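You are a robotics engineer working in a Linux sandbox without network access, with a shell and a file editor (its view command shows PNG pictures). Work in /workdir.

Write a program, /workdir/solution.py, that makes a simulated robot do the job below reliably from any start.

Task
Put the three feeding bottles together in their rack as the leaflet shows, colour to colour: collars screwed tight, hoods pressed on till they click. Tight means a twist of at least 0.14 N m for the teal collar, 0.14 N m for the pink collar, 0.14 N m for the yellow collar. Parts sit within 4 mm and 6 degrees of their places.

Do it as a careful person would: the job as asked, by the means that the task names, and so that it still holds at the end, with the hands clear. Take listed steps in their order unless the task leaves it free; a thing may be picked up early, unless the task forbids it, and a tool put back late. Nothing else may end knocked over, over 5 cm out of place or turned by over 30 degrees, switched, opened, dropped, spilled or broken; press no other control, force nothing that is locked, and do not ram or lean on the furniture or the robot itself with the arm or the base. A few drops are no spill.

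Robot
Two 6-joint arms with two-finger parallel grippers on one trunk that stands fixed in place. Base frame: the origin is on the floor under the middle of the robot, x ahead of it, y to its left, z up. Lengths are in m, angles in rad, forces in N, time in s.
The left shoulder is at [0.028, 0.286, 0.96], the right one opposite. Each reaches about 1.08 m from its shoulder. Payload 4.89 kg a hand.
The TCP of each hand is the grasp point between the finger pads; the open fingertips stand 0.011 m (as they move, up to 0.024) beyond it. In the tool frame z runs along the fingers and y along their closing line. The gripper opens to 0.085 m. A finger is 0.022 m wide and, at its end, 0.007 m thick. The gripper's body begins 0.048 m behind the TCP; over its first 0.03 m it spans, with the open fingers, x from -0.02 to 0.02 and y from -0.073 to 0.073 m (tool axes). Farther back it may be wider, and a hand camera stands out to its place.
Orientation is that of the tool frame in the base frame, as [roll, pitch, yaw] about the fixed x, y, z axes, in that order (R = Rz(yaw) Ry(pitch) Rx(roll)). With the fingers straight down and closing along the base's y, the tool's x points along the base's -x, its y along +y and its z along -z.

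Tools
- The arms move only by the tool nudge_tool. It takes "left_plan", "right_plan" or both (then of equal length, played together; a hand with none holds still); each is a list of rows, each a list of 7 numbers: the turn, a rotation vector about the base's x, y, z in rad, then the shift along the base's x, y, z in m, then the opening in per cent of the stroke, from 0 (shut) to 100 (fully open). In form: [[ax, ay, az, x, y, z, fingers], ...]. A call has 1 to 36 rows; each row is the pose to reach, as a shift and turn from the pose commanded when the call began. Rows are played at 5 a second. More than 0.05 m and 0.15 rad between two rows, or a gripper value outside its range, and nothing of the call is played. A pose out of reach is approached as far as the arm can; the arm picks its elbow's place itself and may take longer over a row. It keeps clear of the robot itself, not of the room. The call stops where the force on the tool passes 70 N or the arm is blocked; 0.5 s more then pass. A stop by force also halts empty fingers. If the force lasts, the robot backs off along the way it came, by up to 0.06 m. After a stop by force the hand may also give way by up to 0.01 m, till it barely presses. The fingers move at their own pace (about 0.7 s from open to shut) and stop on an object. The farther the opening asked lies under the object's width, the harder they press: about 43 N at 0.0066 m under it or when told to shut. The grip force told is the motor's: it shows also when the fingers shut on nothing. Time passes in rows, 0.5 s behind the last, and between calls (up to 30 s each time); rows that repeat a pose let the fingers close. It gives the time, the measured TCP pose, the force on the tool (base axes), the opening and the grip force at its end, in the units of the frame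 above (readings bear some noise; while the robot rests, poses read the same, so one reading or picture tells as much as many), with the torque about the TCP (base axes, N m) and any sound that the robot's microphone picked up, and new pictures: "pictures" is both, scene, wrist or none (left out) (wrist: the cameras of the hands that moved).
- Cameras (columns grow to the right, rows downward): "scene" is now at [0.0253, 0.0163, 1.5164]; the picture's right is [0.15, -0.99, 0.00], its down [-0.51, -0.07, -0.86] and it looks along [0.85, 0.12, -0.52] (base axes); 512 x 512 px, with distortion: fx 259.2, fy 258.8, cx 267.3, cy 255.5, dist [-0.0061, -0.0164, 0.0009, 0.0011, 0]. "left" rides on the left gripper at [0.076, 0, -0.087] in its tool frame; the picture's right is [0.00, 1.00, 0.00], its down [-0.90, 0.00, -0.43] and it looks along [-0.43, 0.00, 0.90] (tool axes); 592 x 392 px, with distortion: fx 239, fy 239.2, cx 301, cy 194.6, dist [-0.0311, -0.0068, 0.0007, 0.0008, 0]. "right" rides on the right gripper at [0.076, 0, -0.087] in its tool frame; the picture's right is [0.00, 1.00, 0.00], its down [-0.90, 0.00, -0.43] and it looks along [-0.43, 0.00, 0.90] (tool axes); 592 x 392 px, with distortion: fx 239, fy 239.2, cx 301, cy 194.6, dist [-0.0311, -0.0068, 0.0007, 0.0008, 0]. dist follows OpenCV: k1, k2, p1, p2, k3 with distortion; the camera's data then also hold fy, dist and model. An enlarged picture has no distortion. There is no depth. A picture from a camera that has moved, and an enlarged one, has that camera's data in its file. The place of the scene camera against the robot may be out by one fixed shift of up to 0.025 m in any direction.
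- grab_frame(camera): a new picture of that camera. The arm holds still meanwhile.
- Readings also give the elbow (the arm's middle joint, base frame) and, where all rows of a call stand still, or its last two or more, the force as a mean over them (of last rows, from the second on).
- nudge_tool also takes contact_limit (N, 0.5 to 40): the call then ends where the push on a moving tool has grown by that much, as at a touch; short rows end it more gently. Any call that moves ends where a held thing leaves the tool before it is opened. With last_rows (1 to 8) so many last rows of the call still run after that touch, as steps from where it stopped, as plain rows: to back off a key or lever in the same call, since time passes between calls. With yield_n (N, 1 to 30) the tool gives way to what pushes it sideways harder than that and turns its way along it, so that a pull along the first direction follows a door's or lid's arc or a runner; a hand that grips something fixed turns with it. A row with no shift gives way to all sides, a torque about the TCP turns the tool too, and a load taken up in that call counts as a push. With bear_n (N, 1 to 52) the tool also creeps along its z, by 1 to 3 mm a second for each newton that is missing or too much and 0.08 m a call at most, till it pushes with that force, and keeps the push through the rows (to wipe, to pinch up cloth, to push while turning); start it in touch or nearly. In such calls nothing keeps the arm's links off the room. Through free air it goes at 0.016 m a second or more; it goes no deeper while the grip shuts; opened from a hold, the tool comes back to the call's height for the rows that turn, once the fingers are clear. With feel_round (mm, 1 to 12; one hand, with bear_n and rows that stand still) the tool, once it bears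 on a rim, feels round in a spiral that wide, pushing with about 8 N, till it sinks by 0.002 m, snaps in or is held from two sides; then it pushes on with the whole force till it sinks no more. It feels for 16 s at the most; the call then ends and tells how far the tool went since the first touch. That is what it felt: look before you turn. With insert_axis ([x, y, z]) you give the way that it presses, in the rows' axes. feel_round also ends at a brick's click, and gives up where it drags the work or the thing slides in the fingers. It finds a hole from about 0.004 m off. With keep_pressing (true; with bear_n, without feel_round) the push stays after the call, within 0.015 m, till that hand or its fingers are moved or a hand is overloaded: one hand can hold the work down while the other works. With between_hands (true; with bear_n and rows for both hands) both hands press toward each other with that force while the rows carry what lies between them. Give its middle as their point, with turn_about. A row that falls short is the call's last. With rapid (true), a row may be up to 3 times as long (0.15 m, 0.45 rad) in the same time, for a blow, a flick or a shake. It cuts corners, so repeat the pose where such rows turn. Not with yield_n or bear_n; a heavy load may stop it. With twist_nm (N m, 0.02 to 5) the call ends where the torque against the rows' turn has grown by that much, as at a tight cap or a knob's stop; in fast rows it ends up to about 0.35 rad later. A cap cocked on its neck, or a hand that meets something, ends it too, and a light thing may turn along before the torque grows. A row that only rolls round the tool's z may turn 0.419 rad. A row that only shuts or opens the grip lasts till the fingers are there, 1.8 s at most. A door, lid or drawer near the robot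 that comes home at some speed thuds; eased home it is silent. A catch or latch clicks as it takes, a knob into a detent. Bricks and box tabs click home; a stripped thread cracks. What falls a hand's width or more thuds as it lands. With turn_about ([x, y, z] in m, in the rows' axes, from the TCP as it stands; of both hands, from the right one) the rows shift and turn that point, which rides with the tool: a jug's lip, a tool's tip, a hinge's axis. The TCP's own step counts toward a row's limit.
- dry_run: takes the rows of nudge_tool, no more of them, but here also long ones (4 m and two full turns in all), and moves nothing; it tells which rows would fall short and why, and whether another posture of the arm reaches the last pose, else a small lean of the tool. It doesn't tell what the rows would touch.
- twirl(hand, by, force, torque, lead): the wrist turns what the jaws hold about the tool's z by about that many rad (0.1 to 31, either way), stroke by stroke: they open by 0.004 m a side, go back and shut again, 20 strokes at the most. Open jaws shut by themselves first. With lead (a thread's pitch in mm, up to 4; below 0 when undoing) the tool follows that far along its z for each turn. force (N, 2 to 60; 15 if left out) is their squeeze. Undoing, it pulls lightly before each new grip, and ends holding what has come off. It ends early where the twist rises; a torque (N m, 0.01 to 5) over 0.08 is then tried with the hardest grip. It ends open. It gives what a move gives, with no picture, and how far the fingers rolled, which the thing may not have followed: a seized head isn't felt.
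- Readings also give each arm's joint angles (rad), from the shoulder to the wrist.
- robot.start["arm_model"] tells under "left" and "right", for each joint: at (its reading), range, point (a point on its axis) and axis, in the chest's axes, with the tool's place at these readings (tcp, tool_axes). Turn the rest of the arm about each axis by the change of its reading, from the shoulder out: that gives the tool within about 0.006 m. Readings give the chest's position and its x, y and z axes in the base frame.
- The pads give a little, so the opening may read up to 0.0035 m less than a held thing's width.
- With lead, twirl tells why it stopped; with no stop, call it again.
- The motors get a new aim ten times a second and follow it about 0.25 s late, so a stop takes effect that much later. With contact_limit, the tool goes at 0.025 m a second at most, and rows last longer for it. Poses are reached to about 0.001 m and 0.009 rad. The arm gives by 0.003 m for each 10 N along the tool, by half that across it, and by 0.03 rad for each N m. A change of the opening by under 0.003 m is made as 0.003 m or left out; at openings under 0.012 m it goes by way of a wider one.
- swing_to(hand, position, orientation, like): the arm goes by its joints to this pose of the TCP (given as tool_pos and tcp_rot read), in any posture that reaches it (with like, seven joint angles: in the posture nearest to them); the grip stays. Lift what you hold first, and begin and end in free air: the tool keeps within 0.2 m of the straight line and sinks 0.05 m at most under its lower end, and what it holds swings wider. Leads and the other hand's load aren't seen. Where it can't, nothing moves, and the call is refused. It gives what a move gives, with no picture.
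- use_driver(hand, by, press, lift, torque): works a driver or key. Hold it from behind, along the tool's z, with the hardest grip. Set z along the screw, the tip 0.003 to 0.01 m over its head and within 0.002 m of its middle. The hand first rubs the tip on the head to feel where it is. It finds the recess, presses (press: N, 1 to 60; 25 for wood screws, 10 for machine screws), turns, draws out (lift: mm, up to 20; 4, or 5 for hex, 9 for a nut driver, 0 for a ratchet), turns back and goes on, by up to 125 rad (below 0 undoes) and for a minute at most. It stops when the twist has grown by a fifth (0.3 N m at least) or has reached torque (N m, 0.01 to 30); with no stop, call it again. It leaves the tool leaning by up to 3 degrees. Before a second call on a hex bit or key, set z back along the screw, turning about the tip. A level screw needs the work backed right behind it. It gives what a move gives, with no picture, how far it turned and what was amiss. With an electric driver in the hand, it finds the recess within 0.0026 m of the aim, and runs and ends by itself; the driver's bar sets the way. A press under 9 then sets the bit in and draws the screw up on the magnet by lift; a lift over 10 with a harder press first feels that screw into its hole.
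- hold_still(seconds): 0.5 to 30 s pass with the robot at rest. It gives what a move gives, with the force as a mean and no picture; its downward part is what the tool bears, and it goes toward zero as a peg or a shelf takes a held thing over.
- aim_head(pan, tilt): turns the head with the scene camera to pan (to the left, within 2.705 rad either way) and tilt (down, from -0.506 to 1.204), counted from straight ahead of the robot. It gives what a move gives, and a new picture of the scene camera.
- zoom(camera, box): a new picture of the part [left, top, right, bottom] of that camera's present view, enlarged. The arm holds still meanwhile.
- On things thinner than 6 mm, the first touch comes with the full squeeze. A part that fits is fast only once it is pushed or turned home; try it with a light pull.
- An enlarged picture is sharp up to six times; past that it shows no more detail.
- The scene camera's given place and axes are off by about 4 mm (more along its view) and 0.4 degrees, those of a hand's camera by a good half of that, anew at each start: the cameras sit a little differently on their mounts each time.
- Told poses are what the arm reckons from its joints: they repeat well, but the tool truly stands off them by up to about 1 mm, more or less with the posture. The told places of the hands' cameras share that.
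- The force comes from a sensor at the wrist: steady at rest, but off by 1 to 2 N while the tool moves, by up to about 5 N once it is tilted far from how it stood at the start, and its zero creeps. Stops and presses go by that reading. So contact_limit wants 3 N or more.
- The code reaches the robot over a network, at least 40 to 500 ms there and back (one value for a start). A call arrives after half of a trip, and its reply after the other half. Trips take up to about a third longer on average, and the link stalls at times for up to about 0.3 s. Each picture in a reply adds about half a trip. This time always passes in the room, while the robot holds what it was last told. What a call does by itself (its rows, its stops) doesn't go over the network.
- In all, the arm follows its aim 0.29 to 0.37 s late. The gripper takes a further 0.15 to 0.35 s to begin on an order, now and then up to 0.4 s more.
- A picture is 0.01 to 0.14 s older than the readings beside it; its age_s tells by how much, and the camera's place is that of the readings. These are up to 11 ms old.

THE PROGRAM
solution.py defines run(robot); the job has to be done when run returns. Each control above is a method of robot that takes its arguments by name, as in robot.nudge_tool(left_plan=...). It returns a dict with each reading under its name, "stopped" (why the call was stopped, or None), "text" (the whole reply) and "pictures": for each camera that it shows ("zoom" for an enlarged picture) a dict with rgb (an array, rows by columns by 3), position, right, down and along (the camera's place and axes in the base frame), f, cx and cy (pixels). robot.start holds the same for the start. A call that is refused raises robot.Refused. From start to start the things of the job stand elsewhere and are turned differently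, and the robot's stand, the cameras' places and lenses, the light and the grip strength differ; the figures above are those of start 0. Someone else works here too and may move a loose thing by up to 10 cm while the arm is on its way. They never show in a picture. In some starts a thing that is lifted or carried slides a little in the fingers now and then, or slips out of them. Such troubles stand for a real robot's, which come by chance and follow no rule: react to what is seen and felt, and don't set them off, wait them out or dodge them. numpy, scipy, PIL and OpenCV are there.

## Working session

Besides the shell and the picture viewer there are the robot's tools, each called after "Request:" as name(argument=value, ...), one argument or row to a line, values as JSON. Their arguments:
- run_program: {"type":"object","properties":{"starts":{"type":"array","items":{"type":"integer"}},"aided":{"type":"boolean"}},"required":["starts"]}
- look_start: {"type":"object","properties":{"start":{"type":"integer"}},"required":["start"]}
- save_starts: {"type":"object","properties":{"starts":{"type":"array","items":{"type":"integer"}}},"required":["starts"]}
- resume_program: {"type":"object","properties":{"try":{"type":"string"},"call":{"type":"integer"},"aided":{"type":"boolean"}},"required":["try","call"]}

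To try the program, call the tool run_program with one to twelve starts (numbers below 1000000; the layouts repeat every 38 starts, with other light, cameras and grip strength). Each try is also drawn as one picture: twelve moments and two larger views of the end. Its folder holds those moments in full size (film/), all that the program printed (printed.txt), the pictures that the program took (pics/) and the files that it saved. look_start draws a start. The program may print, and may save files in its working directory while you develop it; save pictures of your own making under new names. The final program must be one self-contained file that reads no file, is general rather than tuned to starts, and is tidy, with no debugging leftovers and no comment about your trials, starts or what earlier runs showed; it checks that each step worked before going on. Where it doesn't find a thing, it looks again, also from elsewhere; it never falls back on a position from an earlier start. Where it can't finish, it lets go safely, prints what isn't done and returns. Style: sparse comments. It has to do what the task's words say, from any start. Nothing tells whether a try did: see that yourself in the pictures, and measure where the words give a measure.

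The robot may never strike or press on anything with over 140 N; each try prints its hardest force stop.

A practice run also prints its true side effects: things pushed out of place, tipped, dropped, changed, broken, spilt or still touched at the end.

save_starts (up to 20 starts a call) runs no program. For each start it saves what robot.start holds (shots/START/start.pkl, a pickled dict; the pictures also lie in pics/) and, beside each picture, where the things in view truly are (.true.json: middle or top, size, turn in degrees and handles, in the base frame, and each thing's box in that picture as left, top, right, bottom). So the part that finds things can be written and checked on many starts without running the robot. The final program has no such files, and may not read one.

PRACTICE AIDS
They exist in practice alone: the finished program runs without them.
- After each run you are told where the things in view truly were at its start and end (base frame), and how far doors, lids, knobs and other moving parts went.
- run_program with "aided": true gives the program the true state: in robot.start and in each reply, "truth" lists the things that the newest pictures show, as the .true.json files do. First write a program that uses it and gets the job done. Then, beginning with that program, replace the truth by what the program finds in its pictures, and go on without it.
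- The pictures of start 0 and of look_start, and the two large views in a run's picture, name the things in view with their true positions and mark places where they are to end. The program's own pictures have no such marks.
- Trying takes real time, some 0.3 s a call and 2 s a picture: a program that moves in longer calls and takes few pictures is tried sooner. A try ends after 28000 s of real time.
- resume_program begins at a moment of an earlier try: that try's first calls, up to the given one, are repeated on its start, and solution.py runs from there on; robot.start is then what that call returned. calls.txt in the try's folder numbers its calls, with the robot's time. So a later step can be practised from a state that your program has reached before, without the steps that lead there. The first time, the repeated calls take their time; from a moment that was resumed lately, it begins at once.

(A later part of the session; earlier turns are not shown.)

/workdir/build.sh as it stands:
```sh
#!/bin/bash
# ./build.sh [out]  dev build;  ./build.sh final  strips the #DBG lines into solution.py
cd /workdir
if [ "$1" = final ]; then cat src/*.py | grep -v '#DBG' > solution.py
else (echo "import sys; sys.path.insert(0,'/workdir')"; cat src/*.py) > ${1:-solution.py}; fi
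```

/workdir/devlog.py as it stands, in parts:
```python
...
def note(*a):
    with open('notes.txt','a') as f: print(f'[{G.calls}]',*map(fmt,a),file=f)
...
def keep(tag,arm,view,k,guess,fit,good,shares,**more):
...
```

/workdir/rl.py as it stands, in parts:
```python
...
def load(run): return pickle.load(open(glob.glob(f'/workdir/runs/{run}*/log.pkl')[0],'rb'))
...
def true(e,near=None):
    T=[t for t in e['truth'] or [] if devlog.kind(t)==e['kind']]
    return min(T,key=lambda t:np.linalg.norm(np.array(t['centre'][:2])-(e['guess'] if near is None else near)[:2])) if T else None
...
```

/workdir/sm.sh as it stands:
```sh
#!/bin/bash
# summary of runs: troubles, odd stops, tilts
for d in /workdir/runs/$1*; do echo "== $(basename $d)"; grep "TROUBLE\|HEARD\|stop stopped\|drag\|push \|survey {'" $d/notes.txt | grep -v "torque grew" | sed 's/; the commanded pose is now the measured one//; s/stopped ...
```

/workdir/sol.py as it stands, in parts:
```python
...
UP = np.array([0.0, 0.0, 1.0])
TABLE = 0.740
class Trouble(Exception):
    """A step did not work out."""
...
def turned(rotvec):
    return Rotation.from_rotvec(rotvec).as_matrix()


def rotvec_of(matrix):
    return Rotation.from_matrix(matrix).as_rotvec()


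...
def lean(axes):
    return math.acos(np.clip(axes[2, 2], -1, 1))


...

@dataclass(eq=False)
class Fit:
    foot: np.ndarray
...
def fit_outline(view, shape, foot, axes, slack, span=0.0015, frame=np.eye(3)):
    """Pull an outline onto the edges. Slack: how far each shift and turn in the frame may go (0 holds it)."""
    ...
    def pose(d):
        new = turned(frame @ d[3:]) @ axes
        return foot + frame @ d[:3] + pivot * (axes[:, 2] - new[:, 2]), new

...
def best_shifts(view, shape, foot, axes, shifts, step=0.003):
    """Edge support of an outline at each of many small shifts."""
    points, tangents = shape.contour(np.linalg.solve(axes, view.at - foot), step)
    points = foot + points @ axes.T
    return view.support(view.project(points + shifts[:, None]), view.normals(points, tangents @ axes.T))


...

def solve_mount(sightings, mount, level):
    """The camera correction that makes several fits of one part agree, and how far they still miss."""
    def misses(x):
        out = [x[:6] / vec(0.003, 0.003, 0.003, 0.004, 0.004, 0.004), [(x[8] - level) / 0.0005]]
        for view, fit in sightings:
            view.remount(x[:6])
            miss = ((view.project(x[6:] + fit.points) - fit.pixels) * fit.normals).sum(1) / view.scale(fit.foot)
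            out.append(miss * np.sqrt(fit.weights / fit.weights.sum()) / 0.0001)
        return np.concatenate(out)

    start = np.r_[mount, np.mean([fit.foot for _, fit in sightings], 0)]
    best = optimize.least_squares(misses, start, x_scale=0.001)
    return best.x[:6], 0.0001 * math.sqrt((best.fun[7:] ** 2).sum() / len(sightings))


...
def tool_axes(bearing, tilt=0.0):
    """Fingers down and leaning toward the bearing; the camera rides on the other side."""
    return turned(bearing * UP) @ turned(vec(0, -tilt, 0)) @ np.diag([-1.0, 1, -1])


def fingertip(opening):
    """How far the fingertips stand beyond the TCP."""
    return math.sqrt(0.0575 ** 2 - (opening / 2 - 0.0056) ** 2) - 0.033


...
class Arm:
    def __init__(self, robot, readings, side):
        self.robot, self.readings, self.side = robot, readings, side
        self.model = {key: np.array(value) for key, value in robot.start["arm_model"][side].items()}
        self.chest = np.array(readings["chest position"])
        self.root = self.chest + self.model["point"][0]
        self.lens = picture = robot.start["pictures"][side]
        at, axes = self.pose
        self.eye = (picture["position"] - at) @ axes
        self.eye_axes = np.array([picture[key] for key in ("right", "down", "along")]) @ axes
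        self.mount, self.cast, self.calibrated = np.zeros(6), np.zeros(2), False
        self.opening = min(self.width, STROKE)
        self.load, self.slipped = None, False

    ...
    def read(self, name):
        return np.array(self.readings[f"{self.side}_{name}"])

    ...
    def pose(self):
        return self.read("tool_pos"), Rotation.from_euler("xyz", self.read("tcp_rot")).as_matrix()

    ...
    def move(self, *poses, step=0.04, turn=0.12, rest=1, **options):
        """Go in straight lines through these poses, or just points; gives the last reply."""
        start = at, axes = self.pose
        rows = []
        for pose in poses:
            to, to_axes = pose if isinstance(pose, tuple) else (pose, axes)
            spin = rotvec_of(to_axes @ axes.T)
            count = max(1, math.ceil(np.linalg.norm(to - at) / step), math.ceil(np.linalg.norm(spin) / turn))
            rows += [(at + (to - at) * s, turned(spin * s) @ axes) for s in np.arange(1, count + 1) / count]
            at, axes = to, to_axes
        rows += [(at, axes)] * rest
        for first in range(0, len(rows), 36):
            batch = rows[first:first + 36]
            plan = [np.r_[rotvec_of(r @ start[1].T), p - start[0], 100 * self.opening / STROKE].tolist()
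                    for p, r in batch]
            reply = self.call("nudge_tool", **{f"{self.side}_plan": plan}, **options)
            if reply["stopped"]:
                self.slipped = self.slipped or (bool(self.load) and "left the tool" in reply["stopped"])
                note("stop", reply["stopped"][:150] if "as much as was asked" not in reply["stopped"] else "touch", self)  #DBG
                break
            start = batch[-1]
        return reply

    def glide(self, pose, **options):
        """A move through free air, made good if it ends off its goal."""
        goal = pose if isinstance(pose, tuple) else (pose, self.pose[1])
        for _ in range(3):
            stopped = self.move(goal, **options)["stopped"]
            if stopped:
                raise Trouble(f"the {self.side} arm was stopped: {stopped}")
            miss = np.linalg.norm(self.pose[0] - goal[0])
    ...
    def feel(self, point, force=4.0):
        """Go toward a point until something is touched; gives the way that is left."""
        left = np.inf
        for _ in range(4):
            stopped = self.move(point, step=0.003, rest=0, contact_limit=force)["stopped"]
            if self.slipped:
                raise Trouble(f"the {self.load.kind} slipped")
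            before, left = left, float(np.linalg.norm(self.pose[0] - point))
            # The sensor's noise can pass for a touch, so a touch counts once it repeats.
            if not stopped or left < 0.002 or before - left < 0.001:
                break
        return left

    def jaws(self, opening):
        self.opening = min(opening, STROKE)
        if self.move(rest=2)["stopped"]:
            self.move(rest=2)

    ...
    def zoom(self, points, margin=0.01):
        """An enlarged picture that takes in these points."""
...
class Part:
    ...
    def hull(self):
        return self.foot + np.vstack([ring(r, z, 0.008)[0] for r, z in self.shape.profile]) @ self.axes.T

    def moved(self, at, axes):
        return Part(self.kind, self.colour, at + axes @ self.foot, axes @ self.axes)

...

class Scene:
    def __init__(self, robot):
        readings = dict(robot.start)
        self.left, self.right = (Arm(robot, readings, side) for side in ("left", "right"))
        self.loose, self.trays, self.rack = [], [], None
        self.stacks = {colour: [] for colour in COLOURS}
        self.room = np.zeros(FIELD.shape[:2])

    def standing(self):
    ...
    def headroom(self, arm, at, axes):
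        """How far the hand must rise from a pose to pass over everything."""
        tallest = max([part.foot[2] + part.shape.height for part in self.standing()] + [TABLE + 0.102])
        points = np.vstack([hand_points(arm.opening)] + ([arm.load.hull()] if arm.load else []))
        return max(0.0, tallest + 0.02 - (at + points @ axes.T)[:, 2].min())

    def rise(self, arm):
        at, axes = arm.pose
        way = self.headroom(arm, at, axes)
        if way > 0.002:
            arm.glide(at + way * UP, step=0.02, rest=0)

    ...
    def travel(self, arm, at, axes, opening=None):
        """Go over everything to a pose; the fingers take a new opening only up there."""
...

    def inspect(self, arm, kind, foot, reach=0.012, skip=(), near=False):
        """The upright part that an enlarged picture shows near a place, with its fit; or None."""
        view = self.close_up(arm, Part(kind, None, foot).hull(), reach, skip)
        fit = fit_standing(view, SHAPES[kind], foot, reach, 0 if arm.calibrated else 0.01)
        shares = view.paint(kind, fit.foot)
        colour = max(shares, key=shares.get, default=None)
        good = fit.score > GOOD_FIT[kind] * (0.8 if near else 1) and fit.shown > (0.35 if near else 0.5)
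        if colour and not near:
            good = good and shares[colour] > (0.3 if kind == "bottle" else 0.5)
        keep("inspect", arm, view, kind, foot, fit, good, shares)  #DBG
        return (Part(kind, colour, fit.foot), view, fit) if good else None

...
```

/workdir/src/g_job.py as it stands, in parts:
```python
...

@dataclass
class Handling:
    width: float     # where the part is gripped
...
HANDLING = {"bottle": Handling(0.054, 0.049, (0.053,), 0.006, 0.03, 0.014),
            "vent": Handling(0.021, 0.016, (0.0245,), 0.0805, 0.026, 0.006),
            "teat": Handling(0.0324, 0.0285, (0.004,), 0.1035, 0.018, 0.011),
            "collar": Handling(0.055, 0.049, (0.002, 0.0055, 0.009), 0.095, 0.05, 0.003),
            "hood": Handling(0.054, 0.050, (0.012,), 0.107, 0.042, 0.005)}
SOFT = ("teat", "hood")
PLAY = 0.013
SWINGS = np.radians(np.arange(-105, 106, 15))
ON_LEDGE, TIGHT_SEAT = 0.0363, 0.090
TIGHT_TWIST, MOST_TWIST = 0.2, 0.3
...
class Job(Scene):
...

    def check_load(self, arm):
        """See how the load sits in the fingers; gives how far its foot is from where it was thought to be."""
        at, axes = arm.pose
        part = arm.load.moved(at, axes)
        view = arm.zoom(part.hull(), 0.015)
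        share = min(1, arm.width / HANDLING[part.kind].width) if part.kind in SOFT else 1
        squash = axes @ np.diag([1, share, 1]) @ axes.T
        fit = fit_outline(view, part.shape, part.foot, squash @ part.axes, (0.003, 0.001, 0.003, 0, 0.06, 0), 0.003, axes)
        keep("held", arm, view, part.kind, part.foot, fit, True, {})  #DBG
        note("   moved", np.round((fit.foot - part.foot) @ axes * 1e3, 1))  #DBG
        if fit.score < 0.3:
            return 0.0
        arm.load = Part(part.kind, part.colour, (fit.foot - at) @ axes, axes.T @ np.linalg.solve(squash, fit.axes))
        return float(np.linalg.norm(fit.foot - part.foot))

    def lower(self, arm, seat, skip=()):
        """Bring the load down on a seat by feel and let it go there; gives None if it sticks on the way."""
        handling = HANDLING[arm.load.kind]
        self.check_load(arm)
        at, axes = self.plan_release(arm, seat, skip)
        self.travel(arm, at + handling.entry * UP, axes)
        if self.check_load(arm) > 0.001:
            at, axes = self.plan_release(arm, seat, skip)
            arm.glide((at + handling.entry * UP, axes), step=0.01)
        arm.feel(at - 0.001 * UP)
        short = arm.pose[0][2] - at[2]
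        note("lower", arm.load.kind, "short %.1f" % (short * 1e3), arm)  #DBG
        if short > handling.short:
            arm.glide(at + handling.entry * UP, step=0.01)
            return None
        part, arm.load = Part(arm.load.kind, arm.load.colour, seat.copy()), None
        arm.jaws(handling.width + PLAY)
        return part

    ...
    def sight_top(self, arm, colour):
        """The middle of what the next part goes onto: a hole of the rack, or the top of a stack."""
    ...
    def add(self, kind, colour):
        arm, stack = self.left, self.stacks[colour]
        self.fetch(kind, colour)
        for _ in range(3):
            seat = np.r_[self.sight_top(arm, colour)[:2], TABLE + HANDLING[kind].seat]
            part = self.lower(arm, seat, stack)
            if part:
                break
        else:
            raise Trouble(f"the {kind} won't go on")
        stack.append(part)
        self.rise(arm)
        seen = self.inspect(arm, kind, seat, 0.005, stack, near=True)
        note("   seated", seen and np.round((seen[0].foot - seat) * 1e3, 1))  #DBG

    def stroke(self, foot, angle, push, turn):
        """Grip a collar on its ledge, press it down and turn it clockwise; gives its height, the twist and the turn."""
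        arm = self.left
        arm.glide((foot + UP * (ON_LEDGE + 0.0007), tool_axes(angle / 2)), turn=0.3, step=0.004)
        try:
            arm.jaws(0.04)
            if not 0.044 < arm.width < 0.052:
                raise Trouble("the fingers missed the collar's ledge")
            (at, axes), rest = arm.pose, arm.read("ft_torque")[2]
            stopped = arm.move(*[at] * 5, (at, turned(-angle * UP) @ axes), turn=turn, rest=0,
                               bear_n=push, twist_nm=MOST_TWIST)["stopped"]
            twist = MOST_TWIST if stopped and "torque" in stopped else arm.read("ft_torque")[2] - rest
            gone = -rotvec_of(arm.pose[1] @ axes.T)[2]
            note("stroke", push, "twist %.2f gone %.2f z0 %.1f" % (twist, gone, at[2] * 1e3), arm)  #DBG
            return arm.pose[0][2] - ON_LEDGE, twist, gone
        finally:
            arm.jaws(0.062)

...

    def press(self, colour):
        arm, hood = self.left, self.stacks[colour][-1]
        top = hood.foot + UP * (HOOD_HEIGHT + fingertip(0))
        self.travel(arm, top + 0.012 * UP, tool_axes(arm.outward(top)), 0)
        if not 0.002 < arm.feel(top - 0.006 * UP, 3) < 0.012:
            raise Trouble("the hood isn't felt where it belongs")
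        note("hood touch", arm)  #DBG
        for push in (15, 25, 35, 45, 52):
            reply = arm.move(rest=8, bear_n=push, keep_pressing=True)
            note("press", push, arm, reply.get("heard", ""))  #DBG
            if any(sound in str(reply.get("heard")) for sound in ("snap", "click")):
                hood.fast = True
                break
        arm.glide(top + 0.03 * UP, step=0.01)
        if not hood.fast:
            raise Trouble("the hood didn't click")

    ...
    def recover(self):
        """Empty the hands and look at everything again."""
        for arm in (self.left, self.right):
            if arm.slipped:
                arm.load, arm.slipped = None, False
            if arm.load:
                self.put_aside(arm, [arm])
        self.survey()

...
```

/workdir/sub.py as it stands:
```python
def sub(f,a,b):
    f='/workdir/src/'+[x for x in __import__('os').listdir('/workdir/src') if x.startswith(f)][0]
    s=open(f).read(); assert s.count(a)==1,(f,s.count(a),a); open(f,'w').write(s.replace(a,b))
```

```bash
cd /workdir && python3 - <<'EOF'
from sub import sub
g=open('src/g_job.py').read(); f=open('src/f_scene.py').read()
# move Handling and Part ahead of the arms
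a=g.index('@dataclass\nclass Handling'); b=g.index('PLAY = 0.013')
hand=g[a:b]; g=g[:a]+g[b:]
a=f.index('@dataclass(eq=False)\nclass Part'); b=f.index('class Scene:')
part=f[a:b]; f=f[:a]+f[b:]
a=g.index('    def check_load(self'); b=g.index('    def lower(self')
g=g[:a]+g[b:]
g=g.replace('self.check_load(arm)','arm.check_load()')
open('src/g_job.py','w').write(g); open('src/f_scene.py','w').write(f)
open('src/b_shapes.py','a').write('\n\n'+part+hand)
sub('c_','''def solve_mount(''','''def fit_held(view, part, hand, pivot, squash):
    """Fit a part that may have slid down, or swung about the closing line, between the fingers."""
    squash = hand @ np.diag([1, squash, 1]) @ hand.T
    shifts = np.array([x * hand[:, 0] - z * UP for x in np.arange(-3, 4) for z in np.arange(-3, 26)]) / 1000
    options = []
    for pitch in np.radians(np.arange(-28, 29, 4)):
        turn = turned(pitch * hand[:, 1])
        foot, axes = pivot + turn @ (part.foot - pivot), squash @ turn @ part.axes
        merits = best_shifts(view, part.shape, foot, axes, shifts) - 2 * np.linalg.norm(shifts, axis=1)
        options.append((merits.max() - 0.15 * abs(pitch), foot + shifts[merits.argmax()], axes, abs(pitch)))
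    fits = [(fit_outline(view, part.shape, foot, axes, (0.001, 0.0007, 0.001, 0, 0.015, 0), frame=hand), pitch)
            for _, foot, axes, pitch in sorted(options, key=lambda option: -option[0])[:3]]
    fit = max(fits, key=lambda pair: pair[0].score - 0.4 * pair[1])[0]
    fit.axes = np.linalg.solve(squash, fit.axes)
    return fit


def solve_mount(''')
sub('e_','''                self.slipped = self.slipped or (bool(self.load) and "left the tool" in reply["stopped"])
''','')
sub('e_','self.load, self.slipped = None, False','self.load = None')
sub('e_','''            start = batch[-1]
        return reply
''','''            start = batch[-1]
        return reply

    def loosened(self, stopped):
        """Whether a move was stopped for a load that is still there after all."""
        if self.load and stopped and "left the tool" in stopped:
            self.check_load()
            return True
        return False
''')
sub('e_','''        for _ in range(3):
            stopped = self.move(goal, **options)["stopped"]
            if stopped:
''','''        for _ in range(4):
            stopped = self.move(goal, **options)["stopped"]
            if stopped and not self.loosened(stopped):
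''')
sub('e_','''            if self.slipped:
                raise Trouble(f"the {self.load.kind} slipped")
''','''            if self.loosened(stopped):
                continue
''')
sub('e_','''        return left

''','''        return float(np.linalg.norm(self.pose[0] - point))

''')
open('src/e_arm.py','a').write('''
    def check_load(self):
        """See how the load sits in the fingers; gives how far its foot is from where it was thought to be."""
        at, axes = self.pose
        part, gripped = self.load.moved(at, axes), self.read("finger_force") > 7
        handling = HANDLING[part.kind]
        if gripped or part.kind in SOFT:
            view = self.zoom(np.vstack([part.hull(), part.hull() - 0.02 * UP]), 0.006)
            squash = min(1, self.width / handling.width) if part.kind in SOFT else 1
            fit = fit_held(view, part, axes, at + axes[:, 2] * (fingertip(self.width) - 0.006), squash)
            keep("held", self, view, part.kind, part.foot, fit, True, {})  #DBG
            note("   moved", np.round((fit.foot - part.foot) @ axes * 1e3, 1))  #DBG
            if fit.score > 0.42:
                self.load = Part(part.kind, part.colour, (fit.foot - at) @ axes, axes.T @ fit.axes)
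                return float(np.linalg.norm(fit.foot - part.foot))
        if not gripped:
            self.load = None
            raise Trouble(f"the {part.kind} slipped out of the fingers")
        return 0.0
''')
sub('g_','''            if arm.slipped:
                arm.load, arm.slipped = None, False
''','')
sub('f_','tallest + 0.02 -','tallest + (0.028 if arm.load else 0.02) -')
g=open('src/g_job.py').read()
a=g.index('    def stroke(self'); b=g.index('    def press(self')
g=g[:a]+'''    def grip_ledge(self, collar, bearing):
        """Shut the fingers on the collar's narrow top, with their tips on the ledge below it."""
        arm = self.left
        for _ in range(3):
            arm.glide((collar.foot + ON_LEDGE * UP, tool_axes(bearing)), turn=0.3, step=0.004)
            arm.jaws(0.04)
            width = arm.width
            if 0.045 < width < 0.052:
                if arm.read("ft_force")[2] > 3:
                    collar.foot[2] = arm.pose[0][2] - ON_LEDGE
                return
            note("ledge missed", arm)  #DBG
            arm.jaws(0.062)
            collar.foot[2] += 0.003 if width > 0.05 else -0.003
        raise Trouble("the fingers missed the collar's ledge")

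    def stroke(self, collar, angle, push, turn):
        """Press a collar down, which holds its bottle fast in the rack, and turn it; gives the twist and the turn."""
        arm = self.left
        try:
            self.grip_ledge(collar, angle / 2)
            (at, axes), rest = arm.pose, arm.read("ft_torque")[2]
            stopped = arm.move(*[at] * 5, (at, turned(-angle * UP) @ axes), turn=turn, rest=0,
                               bear_n=push, twist_nm=MOST_TWIST)["stopped"]
            twist = MOST_TWIST if stopped and "torque" in stopped else arm.read("ft_torque")[2] - rest
            gone = -rotvec_of(arm.pose[1] @ axes.T)[2]
            note("stroke", push, "twist %.2f gone %.2f z0 %.1f" % (twist, gone, at[2] * 1e3), (stopped or "")[8:17], arm)  #DBG
        finally:
            arm.jaws(0.062)
        collar.foot[2] = max(TABLE + TIGHT_SEAT, collar.foot[2] - gone * LEAD)
        return twist, gone

    def screw(self, colour):
        arm, collar = self.left, self.stacks[colour][-1]
        self.sight_top(arm, colour)
        self.travel(arm, collar.foot + UP * 0.06, tool_axes(1.1), 0.062)
        for _ in range(8):
            if self.stroke(collar, 2.2, 15, 0.2)[0] > 0.1 and collar.foot[2] < TABLE + TIGHT_SEAT + 0.002:
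                break
        for push in (30, 30, 30, 40, 40, 50):
            twist, gone = self.stroke(collar, 0.6, push, 0.025)
            if twist > TIGHT_TWIST and (gone < 0.15 or twist < MOST_TWIST):
                break
        else:
            raise Trouble("the collar won't come tight")
        self.rise(arm)
        seen = self.inspect(arm, "collar", collar.foot, 0.004, self.stacks[colour], near=True, depth=0.006)
        if not seen or seen[0].foot[2] > TABLE + TIGHT_SEAT + 0.003:
            raise Trouble("the collar is fast but not down")
        collar.foot, collar.fast = np.r_[seen[0].foot[:2], TABLE + TIGHT_SEAT], True

'''+g[b:]
g=g.replace('ON_LEDGE, TIGHT_SEAT = 0.0363, 0.090','ON_LEDGE, TIGHT_SEAT, LEAD = 0.0365, 0.090, 0.0035 / math.tau')
g=g.replace('seen = self.inspect(arm, kind, seat, 0.005, stack, near=True)','seen = self.inspect(arm, kind, seat, 0.005, stack, near=True, depth=0.006)')
open('src/g_job.py','w').write(g)
sub('f_','skip=(), near=False):','skip=(), near=False, depth=0.0):')
sub('f_','reach, 0 if arm.calibrated else 0.01)','reach, depth if arm.calibrated else 0.01)')
EOF
./build.sh sol.py; ./build.sh; cat > he.py <<'EOF'
"""replay in-hand fits"""
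import sys
from rl import *
H=devlog.H
for run in sys.argv[1:]:
    out={}
    for e in load(run):
        if e['tag']!='held': continue
        at,axes=e['pose']; k=e['kind']; part=Part(k,None,e['load'][1],e['load'][2]).moved(at,axes)
        sq=min(1,e['width']/HANDLING[k].width) if k in SOFT else 1
        f=fit_held(view(e),part,axes,at+axes[:,2]*(fingertip(e['width'])-.006),sq)
        t=true(e); err=(f.foot+f.axes[:,2]*H[k]/2-t['centre'])*1e3; mv=(f.foot-part.foot)@axes*1e3; tl=np.degrees(lean(f.axes))
        out.setdefault(k,[]).append(f.score)
        if np.abs(mv).max()>2 or np.abs(err).max()>3 or abs(tl-t['tilt'])>2.5: print(run,e['call'],k,'s%.2f'%f.score,'mv',mv.round(1),'err',err.round(1),'lean %.0f'%tl,t['tilt'])
    print(run,{k:round(min(v),2) for k,v in out.items()})
EOF
python3 he.py 022_start4 022_start6 023_start8 023_start7 023_start9
```

```text
022_start4 80 bottle s0.64 mv [-0.3 -0.4 11.4] err [ 0.3 -1.1 -0.1] lean 0 1
022_start4 83 bottle s0.68 mv [-0.4 -0.3 12.5] err [-0.5 -0.4  0. ] lean 0 0
022_start4 229 teat s0.68 mv [-1.9 -0.3  2.8] err [ 1.8 -1.1 -2.4] lean 1 1
022_start4 249 teat s0.73 mv [-0.3 -0.6  2.6] err [ 2.2 -1.2 -2.4] lean 4 1
022_start4 {'bottle': 0.62, 'vent': 0.87, 'teat': 0.68, 'collar': 0.68}
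022_start6 104 bottle s0.69 mv [ 0.1 -0.1  5.9] err [ 2.6  1.1 -0.7] lean 0 0
022_start6 227 teat s0.77 mv [-1.2  0.5  2. ] err [ 2.9  0.  -1.8] lean 1 0
022_start6 {'bottle': 0.59, 'vent': 0.82, 'teat': 0.74, 'collar': 0.62}
023_start8 85 bottle s0.68 mv [-0.1  0.   3. ] err [0.8 0.1 0.1] lean 0 0
023_start8 104 bottle s0.67 mv [-0.8  0.2  4.7] err [ 0.8 -0.3  0.3] lean 1 0
023_start8 107 bottle s0.70 mv [-1.3  0.   5. ] err [ 0.9 -0.2 -0.1] lean 0 0
023_start8 189 teat s0.80 mv [0.4 0.1 1.2] err [ 2.7  0.8 -1.5] lean 4 1
023_start8 {'bottle': 0.57, 'vent': 0.89, 'teat': 0.78}
023_start7 181 teat s0.78 mv [-0.4 -0.1  1.8] err [ 2.4 -1.  -2. ] lean 4 1
023_start7 261 collar s0.73 mv [ 0.8 -0.1 -2.2] err [ 0.3 -0.2  1.7] lean 0 0
023_start7 315 collar s0.69 mv [ 1.6 -0.1 -2.8] err [-1.1 -0.   3.1] lean 9 6
023_start7 369 collar s0.65 mv [ 2.4 -0.1 -1.5] err [-0.  -0.7  0.7] lean 5 6
023_start7 {'bottle': 0.65, 'vent': 0.89, 'teat': 0.75, 'collar': 0.65}
023_start9 201 teat s0.82 mv [-0.4 -0.2  1.9] err [ 2.9 -0.5 -1.5] lean 4 0
023_start9 225 teat s0.90 mv [-0.8 -0.   1.3] err [ 3.2 -0.8 -1.3] lean 0 2
023_start9 424 hood s0.59 mv [-1.5 -0.1  3.2] err [ 2.   0.4 -3.2] lean 0 0
023_start9 427 hood s0.56 mv [-0.9 -0.2  1.9] err [ 2.  -0.3 -3. ] lean 0 1
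023_start9 454 hood s0.57 mv [-1.9  0.1  3.6] err [ 2.2  0.5 -3.6] lean 12 12
023_start9 484 hood s0.60 mv [-1.3 -0.2  3. ] err [ 2.2 -0.4 -3.3] lean 17 17
023_start9 {'bottle': 0.64, 'vent': 0.9, 'teat': 0.79, 'collar': 0.65, 'hood': 0.56}
```

```bash
cd /workdir && python3 - <<'EOF'
from sub import sub
sub('c_','''    shifts = np.array([x * hand[:, 0] - z * UP for x in np.arange(-3, 4) for z in np.arange(-3, 26)]) / 1000
''','''    shifts = np.arange(-0.003, 0.026, 0.0005)[:, None] * -UP
''')
sub('c_','np.radians(np.arange(-28, 29, 4))','np.radians(np.arange(-30, 31, 2))')
sub('c_','(0.001, 0.0007, 0.001, 0, 0.015, 0), frame=hand), pitch)','(0.0003, 0.0007, 0.0005, 0, 0.008, 0), frame=hand), pitch)')
sub('c_','options.append((merits.max() - 0.15 * abs(pitch)','options.append((merits.max() - 0.3 * abs(pitch)')
EOF
./build.sh sol.py; python3 he.py 022_start4 022_start6 023_start8 023_start7 023_start9
```

```text
022_start4 80 bottle s0.64 mv [-0.2 -0.4 11.4] err [ 0.3 -1.1 -0.1] lean 0 1
022_start4 83 bottle s0.67 mv [-0.4 -0.3 12.5] err [-0.5 -0.4  0.1] lean 0 0
022_start4 {'bottle': 0.62, 'vent': 0.86, 'teat': 0.71, 'collar': 0.65}
022_start6 104 bottle s0.69 mv [ 0.1 -0.1  5.9] err [ 2.6  1.1 -0.7] lean 0 0
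022_start6 227 teat s0.71 mv [-1.2  0.4  0.4] err [ 0.7  0.5 -0.3] lean 6 0
022_start6 250 teat s0.83 mv [0.  0.3 0.4] err [ 3.1  0.6 -0.9] lean 0 2
022_start6 {'bottle': 0.59, 'vent': 0.85, 'teat': 0.68, 'collar': 0.62}
023_start8 85 bottle s0.68 mv [-0.1  0.   3. ] err [0.8 0.1 0.1] lean 0 0
023_start8 104 bottle s0.67 mv [-0.6  0.2  4.6] err [ 0.6 -0.2  0.4] lean 1 0
023_start8 107 bottle s0.43 mv [-0.5  0.   2.4] err [-0.4 -0.2  2.5] lean 1 0
023_start8 {'bottle': 0.43, 'vent': 0.89, 'teat': 0.77}
023_start7 369 collar s0.64 mv [2.5 0.  3.5] err [ 2.5 -1.  -4.5] lean 13 6
023_start7 {'bottle': 0.65, 'vent': 0.87, 'teat': 0.76, 'collar': 0.64}
023_start9 {'bottle': 0.64, 'vent': 0.9, 'teat': 0.77, 'collar': 0.64, 'hood': 0.57}
```

```bash
cd /workdir && python3 - <<'EOF'
s=open('src/c_view.py').read()
a=s.index('def fit_held'); b=s.index('def solve_mount')
s=s[:a]+'''def fit_held(view, part, hand, pivot, squash):
    """Fit a part that may have slid down, or swung about the closing line, between the fingers."""
    squash = hand @ np.diag([1, squash, 1]) @ hand.T
    steps = np.array(list(itertools.product(np.arange(-3, 4), np.arange(-2, 26, 0.7)))) / 1000
    shifts, odds = steps @ [hand[:, 0], -UP], np.abs(steps) @ (25, 2)
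    options = []
    for pitch in np.radians(np.arange(-30, 31, 3)):
        turn = turned(pitch * hand[:, 1])
        foot, axes = pivot + turn @ (part.foot - pivot), squash @ turn @ part.axes
        doubt = odds + 0.6 * abs(pitch)
        merits = best_shifts(view, part.shape, foot, axes, shifts) - doubt
        options.append((merits.max(), doubt[merits.argmax()], foot + shifts[merits.argmax()], axes))
    fits = [(fit_outline(view, part.shape, foot, axes, (0.0005, 0.0007, 0.0005, 0, 0.008, 0), frame=hand), doubt)
            for _, doubt, foot, axes in sorted(options, key=lambda option: -option[0])[:3]]
    fit = max(fits, key=lambda pair: pair[0].score - pair[1])[0]
    fit.axes = np.linalg.solve(squash, fit.axes)
    return fit


'''+s[b:]
open('src/c_view.py','w').write(s)
EOF
./build.sh sol.py; ./build.sh; python3 he.py 022_start4 022_start6 023_start8 023_start7 023_start9 023_start2
```

```text
022_start4 80 bottle s0.64 mv [-0.2 -0.4 11.4] err [ 0.3 -1.1 -0.1] lean 0 1
022_start4 83 bottle s0.67 mv [-0.4 -0.3 12.6] err [-0.5 -0.4 -0. ] lean 0 0
022_start4 209 teat s0.84 mv [-0.5 -0.6  1.4] err [ 1.4 -0.5 -1.2] lean 3 0
022_start4 {'bottle': 0.62, 'vent': 0.86, 'teat': 0.79, 'collar': 0.65}
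022_start6 104 bottle s0.68 mv [ 0.1 -0.1  5.8] err [ 2.6  1.1 -0.7] lean 0 0
022_start6 227 teat s0.75 mv [-1.2  0.5  2.1] err [ 2.8  0.  -1.9] lean 1 0
022_start6 247 teat s0.85 mv [-0.4  0.7  1.5] err [ 1.8 -0.2 -0.6] lean 9 6
022_start6 250 teat s0.83 mv [0.1 0.3 0.2] err [ 3.   0.6 -0.7] lean 0 2
022_start6 {'bottle': 0.59, 'vent': 0.87, 'teat': 0.75, 'collar': 0.62}
023_start8 85 bottle s0.68 mv [-0.  0.  3.] err [0.7 0.1 0.1] lean 0 0
023_start8 104 bottle s0.68 mv [-0.8  0.2  4.7] err [ 0.7 -0.3  0.3] lean 1 0
023_start8 107 bottle s0.68 mv [-1.2  0.1  4.9] err [ 0.8 -0.1  0.1] lean 0 0
023_start8 {'bottle': 0.62, 'vent': 0.89, 'teat': 0.8}
023_start7 369 collar s0.64 mv [ 2.5 -0.1 -1.7] err [-0.2 -0.7  0.9] lean 5 6
023_start7 {'bottle': 0.65, 'vent': 0.87, 'teat': 0.73, 'collar': 0.64}
023_start9 181 teat s0.82 mv [-0.6 -0.2  1.5] err [ 2.  -0.6 -1.6] lean 3 0
023_start9 222 teat s0.84 mv [-0.4 -0.2  1.5] err [ 3.1  0.2 -0.9] lean 3 0
023_start9 424 hood s0.58 mv [ 0.1 -0.2  0.7] err [ 1.6  0.3 -0.7] lean 3 0
023_start9 {'bottle': 0.64, 'vent': 0.9, 'teat': 0.79, 'collar': 0.64, 'hood': 0.58}
023_start2 206 teat s0.76 mv [ 0.2 -0.   0.1] err [ 2.3  0.3 -0.2] lean 3 0
023_start2 246 teat s0.76 mv [ 0.2 -0.1 -0. ] err [1.4 0.  0.9] lean 3 0
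023_start2 286 collar s0.72 mv [ 0.  -0.  -2.3] err [-0.4 -0.6  2. ] lean 0 0
023_start2 563 hood s0.70 mv [ 0.5  0.3 -0.7] err [-0.  -0.4  1.2] lean 8 11
023_start2 612 hood s0.63 mv [ 0.5  0.1 -0.5] err [0.7 0.3 0.2] lean 3 0
023_start2 {'bottle': 0.68, 'vent': 0.89, 'teat': 0.74, 'collar': 0.66, 'hood': 0.51}
```

Request:
run_program(
  starts=[7,8,10,11,12,13],
  aided=true,
)

```text
start 7: the program ran to its end; ended at 1087 s after 592 calls; force stops 0; side effects: none; picture: runs/024_start7/film.png
truly, at the start (base frame, m): bottle rack middle [0.837, 0.225, 0.754], turned 3.0 degrees; teal feeding bottle middle [0.928, 0.501, 0.791], turned 79.0 degrees; air vent middle [0.825, 0.567, 0.76], turned 107.0 degrees; bottle teat middle [0.789, -0.007, 0.764], turned -94.0 degrees; pink feeding bottle middle [0.922, 0.413, 0.791], turned -81.0 degrees; air vent middle [0.831, 0.46, 0.76], turned -151.0 degrees; bottle teat middle [0.789, -0.074, 0.764], turned 2.0 degrees; yellow feeding bottle middle [0.894, 0.581, 0.791], turned -81.0 degrees; air vent middle [0.803, 0.393, 0.76], turned -81.0 degrees; bottle teat middle [0.775, -0.176, 0.764], turned -94.0 degrees; teal collar middle [0.855, -0.183, 0.755], turned -94.0 degrees; bottle hood middle [0.948, -0.019, 0.767], turned -94.0 degrees; pink collar middle [0.868, -0.013, 0.755], turned -94.0 degrees; bottle hood middle [0.941, -0.104, 0.767], turned -94.0 degrees; yellow collar middle [0.862, -0.098, 0.755], turned -94.0 degrees; bottle hood middle [0.935, -0.189, 0.767], turned -94.0 degrees
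truly, at the end (base frame, m): bottle rack middle [0.837, 0.225, 0.754], turned 3.0 degrees; teal feeding bottle middle [0.753, 0.221, 0.793], turned 13.0 degrees; air vent middle [0.923, 0.228, 0.837], turned -8.0 degrees; bottle teat middle [0.753, 0.222, 0.863], turned -171.0 degrees; pink feeding bottle middle [0.839, 0.225, 0.793], turned 177.0 degrees; air vent middle [0.838, 0.225, 0.837], turned 103.0 degrees; bottle teat middle [0.839, 0.225, 0.863], turned -67.0 degrees; yellow feeding bottle middle [0.923, 0.229, 0.793], turned 164.0 degrees; air vent middle [0.753, 0.222, 0.837], turned 174.0 degrees; bottle teat middle [0.922, 0.228, 0.863], turned -158.0 degrees; teal collar middle [0.753, 0.221, 0.841], turned -1.0 degrees; bottle hood middle [0.753, 0.221, 0.868], turned -99.0 degrees; pink collar middle [0.839, 0.225, 0.841], turned 26.0 degrees; bottle hood middle [0.839, 0.225, 0.868], turned -79.0 degrees; yellow collar middle [0.923, 0.229, 0.841], turned 15.0 degrees; bottle hood middle [0.923, 0.229, 0.868], turned -58.0 degrees
teal bottle: the bottle is no longer where it was
DONE
END calls 592 clock 1086.8

start 8: the program ran to its end; ended at 892 s after 514 calls; force stops 0; side effects: none; picture: runs/024_start8/film.png
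truly, at the start (base frame, m): bottle rack middle [0.832, 0.306, 0.754], turned -138.0 degrees; teal feeding bottle middle [0.862, 0.615, 0.791], turned 12.0 degrees; air vent middle [0.737, 0.691, 0.76], turned 159.0 degrees; bottle teat middle [0.76, 0.08, 0.764], turned -90.0 degrees; pink feeding bottle middle [0.876, 0.514, 0.791], turned 142.0 degrees; air vent middle [0.756, 0.607, 0.76], turned -74.0 degrees; bottle teat middle [0.76, -0.005, 0.764], turned -90.0 degrees; air vent middle [0.785, 0.52, 0.76], turned -90.0 degrees; bottle teat middle [0.76, -0.09, 0.764], turned -90.0 degrees; teal collar middle [0.84, -0.09, 0.755], turned -90.0 degrees; bottle hood middle [0.92, 0.08, 0.767], turned -90.0 degrees; pink collar middle [0.84, 0.08, 0.755], turned -90.0 degrees; bottle hood middle [0.92, -0.005, 0.767], turned -90.0 degrees; yellow collar middle [0.84, -0.005, 0.755], turned -90.0 degrees; bottle hood middle [0.92, -0.09, 0.767], turned -90.0 degrees; collar tray middle [0.84, -0.005, 0.745], turned -90.0 degrees
truly, at the end (base frame, m): bottle rack middle [0.832, 0.306, 0.754], turned -137.0 degrees; teal feeding bottle middle [0.895, 0.364, 0.793], turned -31.0 degrees; air vent middle [0.833, 0.306, 0.837], turned 42.0 degrees; bottle teat middle [0.895, 0.363, 0.863], turned -87.0 degrees; pink feeding bottle middle [0.833, 0.306, 0.793], turned 35.0 degrees; air vent middle [0.895, 0.363, 0.837], turned -116.0 degrees; bottle teat middle [0.833, 0.306, 0.863], turned -170.0 degrees; yellow feeding bottle middle [0.77, 0.249, 0.793], turned -154.0 degrees; air vent middle [0.77, 0.249, 0.837], turned -144.0 degrees; bottle teat middle [0.77, 0.248, 0.863], turned -101.0 degrees; teal collar middle [0.895, 0.364, 0.841], turned 114.0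 degrees; bottle hood middle [0.895, 0.364, 0.868], turned -73.0 degrees; pink collar middle [0.833, 0.306, 0.841], turned 43.0 degrees; bottle hood middle [0.833, 0.306, 0.868], turned -73.0 degrees; yellow collar middle [0.77, 0.249, 0.841], turned 73.0 degrees; bottle hood middle [0.77, 0.249, 0.868], turned -54.0 degrees
DONE
END calls 514 clock 892.2

start 10: the program ran to its end; ended at 1089 s after 559 calls; force stops 0; side effects: none; picture: runs/024_start10/film.png
truly, at the start (base frame, m): bottle rack middle [0.824, 0.266, 0.754], turned 158.0 degrees; teal feeding bottle middle [0.933, 0.538, 0.791], turned 80.0 degrees; air vent middle [0.831, 0.626, 0.76], turned -119.0 degrees; bottle teat middle [0.735, 0.13, 0.76], turned 114.0 degrees; pink feeding bottle middle [0.908, 0.466, 0.791], turned -91.0 degrees; air vent middle [0.827, 0.553, 0.76], turned 164.0 degrees; bottle teat middle [0.774, 0.029, 0.764], turned 83.0 degrees; yellow feeding bottle middle [0.91, 0.636, 0.791], turned -91.0 degrees; air vent middle [0.788, 0.468, 0.76], turned -91.0 degrees; bottle teat middle [0.76, -0.14, 0.764], turned -90.0 degrees; teal collar middle [0.84, -0.14, 0.755], turned -90.0 degrees; bottle hood middle [0.92, 0.03, 0.767], turned -90.0 degrees; pink collar middle [0.848, 0.041, 0.755], turned 87.0 degrees; bottle hood middle [0.92, -0.055, 0.767], turned -90.0 degrees; yellow collar middle [0.84, -0.055, 0.755], turned -90.0 degrees; bottle hood middle [0.92, -0.14, 0.767], turned -90.0 degrees
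truly, at the end (base frame, m): bottle rack middle [0.824, 0.266, 0.754], turned 157.0 degrees; teal feeding bottle middle [0.903, 0.234, 0.793], turned -58.0 degrees; air vent middle [0.747, 0.299, 0.837], turned 178.0 degrees; bottle teat middle [0.903, 0.234, 0.863], turned 34.0 degrees; pink feeding bottle middle [0.825, 0.266, 0.793], turned -125.0 degrees; air vent middle [0.825, 0.266, 0.837], turned 128.0 degrees; bottle teat middle [0.825, 0.266, 0.863], turned 88.0 degrees; yellow feeding bottle middle [0.747, 0.299, 0.793], turned -153.0 degrees; air vent middle [0.903, 0.234, 0.837], turned 162.0 degrees; bottle teat middle [0.747, 0.299, 0.863], turned -97.0 degrees; teal collar middle [0.903, 0.234, 0.841], turned 38.0 degrees; bottle hood middle [0.903, 0.234, 0.868], turned -78.0 degrees; pink collar middle [0.825, 0.266, 0.841], turned -97.0 degrees; bottle hood middle [0.825, 0.266, 0.868], turned -72.0 degrees; yellow collar middle [0.747, 0.299, 0.841], turned 74.0 degrees; bottle hood middle [0.747, 0.299, 0.868], turned -51.0 degrees
teal bottle: the bottle slipped out of the fingers
DONE
END calls 559 clock 1088.4

start 11: the program ran to its end; ended at 986 s after 540 calls; force stops 0; side effects: none; picture: runs/024_start11/film.png
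truly, at the start (base frame, m): bottle rack middle [0.769, 0.156, 0.754], turned 137.0 degrees; teal feeding bottle middle [0.866, 0.459, 0.791], turned 129.0 degrees; air vent middle [0.745, 0.529, 0.76], turned 38.0 degrees; bottle teat middle [0.729, -0.063, 0.764], turned -89.0 degrees; pink feeding bottle middle [0.855, 0.37, 0.791], turned -90.0 degrees; air vent middle [0.735, 0.455, 0.76], turned -90.0 degrees; bottle teat middle [0.731, -0.148, 0.764], turned -89.0 degrees; yellow feeding bottle middle [0.855, 0.54, 0.791], turned -90.0 degrees; air vent middle [0.735, 0.37, 0.76], turned -90.0 degrees; bottle teat middle [0.732, -0.233, 0.764], turned -89.0 degrees; teal collar middle [0.812, -0.231, 0.755], turned -89.0 degrees; bottle hood middle [0.889, -0.06, 0.767], turned -89.0 degrees; pink collar middle [0.809, -0.061, 0.755], turned -89.0 degrees; bottle hood middle [0.891, -0.145, 0.767], turned -89.0 degrees; yellow collar middle [0.811, -0.146, 0.755], turned -89.0 degrees; bottle hood middle [0.892, -0.23, 0.767], turned -89.0 degrees
truly, at the end (base frame, m): bottle rack middle [0.769, 0.156, 0.754], turned 137.0 degrees; teal feeding bottle middle [0.832, 0.098, 0.793], turned 123.0 degrees; air vent middle [0.709, 0.215, 0.837], turned -82.0 degrees; bottle teat middle [0.832, 0.098, 0.863], turned -117.0 degrees; pink feeding bottle middle [0.77, 0.156, 0.793], turned 163.0 degrees; air vent middle [0.832, 0.098, 0.837], turned -141.0 degrees; bottle teat middle [0.77, 0.157, 0.863], turned 174.0 degrees; yellow feeding bottle middle [0.709, 0.215, 0.793], turned 154.0 degrees; air vent middle [0.771, 0.157, 0.837], turned 166.0 degrees; bottle teat middle [0.709, 0.215, 0.863], turned -168.0 degrees; teal collar middle [0.832, 0.098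, 0.841], turned 154.0 degrees; bottle hood middle [0.832, 0.098, 0.868], turned -82.0 degrees; pink collar middle [0.77, 0.156, 0.841], turned 28.0 degrees; bottle hood middle [0.77, 0.156, 0.868], turned -69.0 degrees; yellow collar middle [0.709, 0.215, 0.841], turned 21.0 degrees; bottle hood middle [0.709, 0.215, 0.868], turned -61.0 degrees
DONE
END calls 540 clock 985.8

start 12: the program ran to its end; ended at 974 s after 612 calls; force stops 0; side effects: fb hood2 is still touched; picture: runs/024_start12/film.png
truly, at the start (base frame, m): bottle rack middle [0.742, 0.171, 0.754], turned 8.0 degrees; teal feeding bottle middle [0.882, 0.555, 0.791], turned -88.0 degrees; air vent middle [0.735, 0.64, 0.76], turned -90.0 degrees; bottle teat middle [0.699, 0.021, 0.764], turned 153.0 degrees; pink feeding bottle middle [0.877, 0.461, 0.791], turned 58.0 degrees; air vent middle [0.714, 0.546, 0.76], turned 93.0 degrees; bottle teat middle [0.71, -0.053, 0.764], turned -88.0 degrees; yellow feeding bottle middle [0.831, 0.655, 0.791], turned 0.0 degrees; air vent middle [0.735, 0.47, 0.76], turned -90.0 degrees; bottle teat middle [0.713, -0.138, 0.764], turned -88.0 degrees; teal collar middle [0.793, -0.135, 0.755], turned -88.0 degrees; bottle hood middle [0.867, 0.038, 0.767], turned -88.0 degrees; pink collar middle [0.787, 0.035, 0.755], turned -88.0 degrees; bottle hood middle [0.87, -0.047, 0.767], turned -88.0 degrees; yellow collar middle [0.79, -0.05, 0.755], turned -88.0 degrees; bottle hood middle [0.873, -0.132, 0.767], turned -88.0 degrees
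truly, at the end (base frame, m): bottle rack middle [0.743, 0.173, 0.754], turned 8.0 degrees; teal feeding bottle middle [0.66, 0.161, 0.793], turned -151.0 degrees; bottle teat middle [0.66, 0.161, 0.863], turned 99.0 degrees; pink feeding bottle middle [0.744, 0.173, 0.793], turned -56.0 degrees; bottle teat middle [0.744, 0.173, 0.863], turned -176.0 degrees; yellow feeding bottle middle [0.828, 0.185, 0.793], turned -122.0 degrees; bottle teat middle [0.828, 0.185, 0.863], turned -152.0 degrees; teal collar middle [0.66, 0.161, 0.841], turned 91.0 degrees; bottle hood middle [0.66, 0.161, 0.868], turned -87.0 degrees; pink collar middle [0.744, 0.173, 0.841], turned 25.0 degrees; bottle hood middle [0.744, 0.173, 0.868], turned -78.0 degrees; yellow collar middle [0.828, 0.185, 0.841], turned 18.0 degrees; bottle hood middle [0.764, -0.325, 0.94], turned -78.0 degrees; collar tray middle [0.79, -0.05, 0.745], turned -88.0 degrees; bottle tray middle [0.79, 0.555, 0.745], turned -90.0 degrees
teal bottle: the bottle is no longer where it was
yellow hood: no free place on the table
yellow hood: no free place on the table
yellow hood: no free place on the table
yellow hood: the hood slipped out of the fingers
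yellow hood: no free place on the table
END calls 612 clock 973.9

start 13: the program ran to its end; ended at 434 s after 325 calls; force stops 0; side effects: none; picture: runs/024_start13/film.png
truly, at the start (base frame, m): bottle rack middle [0.854, 0.325, 0.754], turned 16.0 degrees; teal feeding bottle middle [0.882, 0.613, 0.791], turned 34.0 degrees; air vent middle [0.837, 0.711, 0.76], turned 9.0 degrees; bottle teat middle [0.771, 0.201, 0.76], turned -73.0 degrees; pink feeding bottle middle [0.873, 0.519, 0.791], turned -75.0 degrees; air vent middle [0.785, 0.605, 0.76], turned -90.0 degrees; bottle teat middle [0.768, 0.06, 0.764], turned -4.0 degrees; yellow feeding bottle middle [0.905, 0.69, 0.791], turned -90.0 degrees; air vent middle [0.785, 0.52, 0.76], turned -90.0 degrees; bottle teat middle [0.768, -0.089, 0.764], turned -87.0 degrees; teal collar middle [0.848, -0.085, 0.755], turned -87.0 degrees; bottle hood middle [0.919, 0.089, 0.767], turned -87.0 degrees; pink collar middle [0.84, 0.085, 0.755], turned -87.0 degrees; bottle hood middle [0.924, 0.004, 0.767], turned -87.0 degrees; yellow collar middle [0.844, 0.0, 0.755], turned -87.0 degrees; bottle hood middle [0.928, -0.081, 0.767], turned -87.0 degrees
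truly, at the end (base frame, m): bottle rack middle [0.854, 0.325, 0.754], turned 16.0 degrees; teal feeding bottle middle [0.771, 0.3, 0.793], turned -4.0 degrees; air vent middle [0.825, 0.706, 0.76], turned 16.0 degrees; bottle teat middle [0.771, 0.201, 0.76], turned -73.0 degrees; pink feeding bottle middle [0.853, 0.324, 0.793], turned -88.0 degrees; air vent middle [0.785, 0.605, 0.76], turned -90.0 degrees; bottle teat middle [0.768, 0.06, 0.764], turned -4.0 degrees; yellow feeding bottle middle [0.917, 0.884, 0.766], turned -120.0 degrees; air vent middle [0.785, 0.52, 0.76], turned -90.0 degrees; bottle teat middle [0.768, -0.089, 0.764], turned -87.0 degrees; teal collar middle [0.848, -0.085, 0.755], turned -87.0 degrees; bottle hood middle [0.919, 0.089, 0.767], turned -87.0 degrees; pink collar middle [0.84, 0.085, 0.755], turned -87.0 degrees; bottle hood middle [0.924, 0.004, 0.767], turned -87.0 degrees; yellow collar middle [0.844, 0.0, 0.755], turned -87.0 degrees; bottle hood middle [0.928, -0.081, 0.767], turned -87.0 degrees
yellow bottle: the bottle slipped out of the fingers
yellow bottle: no bottle is in sight
yellow bottle: no bottle is in sight
yellow bottle: no bottle is in sight
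yellow bottle: no bottle is in sight
END calls 325 clock 429.7
```

```bash
cd /workdir && ./sm.sh 024
```

```text
== 024_start10
[57] stop (left hand): the held thing left the tool L p=933.8 538.4 847.3 F=-0.1 0.2 -0.8 Tz=0.01 w=48.0 g=0
[57] TROUBLE teal bottle the bottle slipped out of the fingers
== 024_start11
== 024_start12
[53] TROUBLE teal bottle the bottle is no longer where it was
[526] TROUBLE yellow hood no free place on the table
[555] TROUBLE yellow hood no free place on the table
[584] TROUBLE yellow hood no free place on the table
[587] stop (right hand): the held thing left the tool R p=861.2 -327.0 814.8 F=-0.2 0.0 0.3 Tz=0.02 w=49.7 g=0
[588] TROUBLE yellow hood the hood slipped out of the fingers
[612] TROUBLE yellow hood no free place on the table
== 024_start13
[98] HEARD thud
[98] stop (left hand): the held thing left the tool L p=903.5 689.8 945.0 F=-0.6 -0.6 0.3 Tz=-0.02 w=46.5 g=0
[98] TROUBLE yellow bottle the bottle slipped out of the fingers
[155] survey {'bottle': 1} 2 True
[155] TROUBLE yellow bottle no bottle is in sight
[211] survey {'bottle': 1} 2 True
[211] TROUBLE yellow bottle no bottle is in sight
[269] survey {'bottle': 1} 2 True
[269] TROUBLE yellow bottle no bottle is in sight
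[325] survey {'bottle': 1} 2 True
== 024_start7
[51] TROUBLE teal bottle the bottle is no longer where it was
== 024_start8
[198] stop (left hand): the held thing left the tool L p=760.5 -4.7 771.4 F=0.3 -0.2 0.7 Tz=0.00 w=29.6 g=1
[220] stop (left hand): the held thing left the tool L p=760.2 -89.7 772.0 F=0.3 -0.2 0.8 Tz=0.02 w=30.0 g=2
[221] stop (left hand): the held thing left the tool L p=760.1 -89.7 772.0 F=0.2 -0.2 0.9 Tz=0.01 w=38.0 g=1
```

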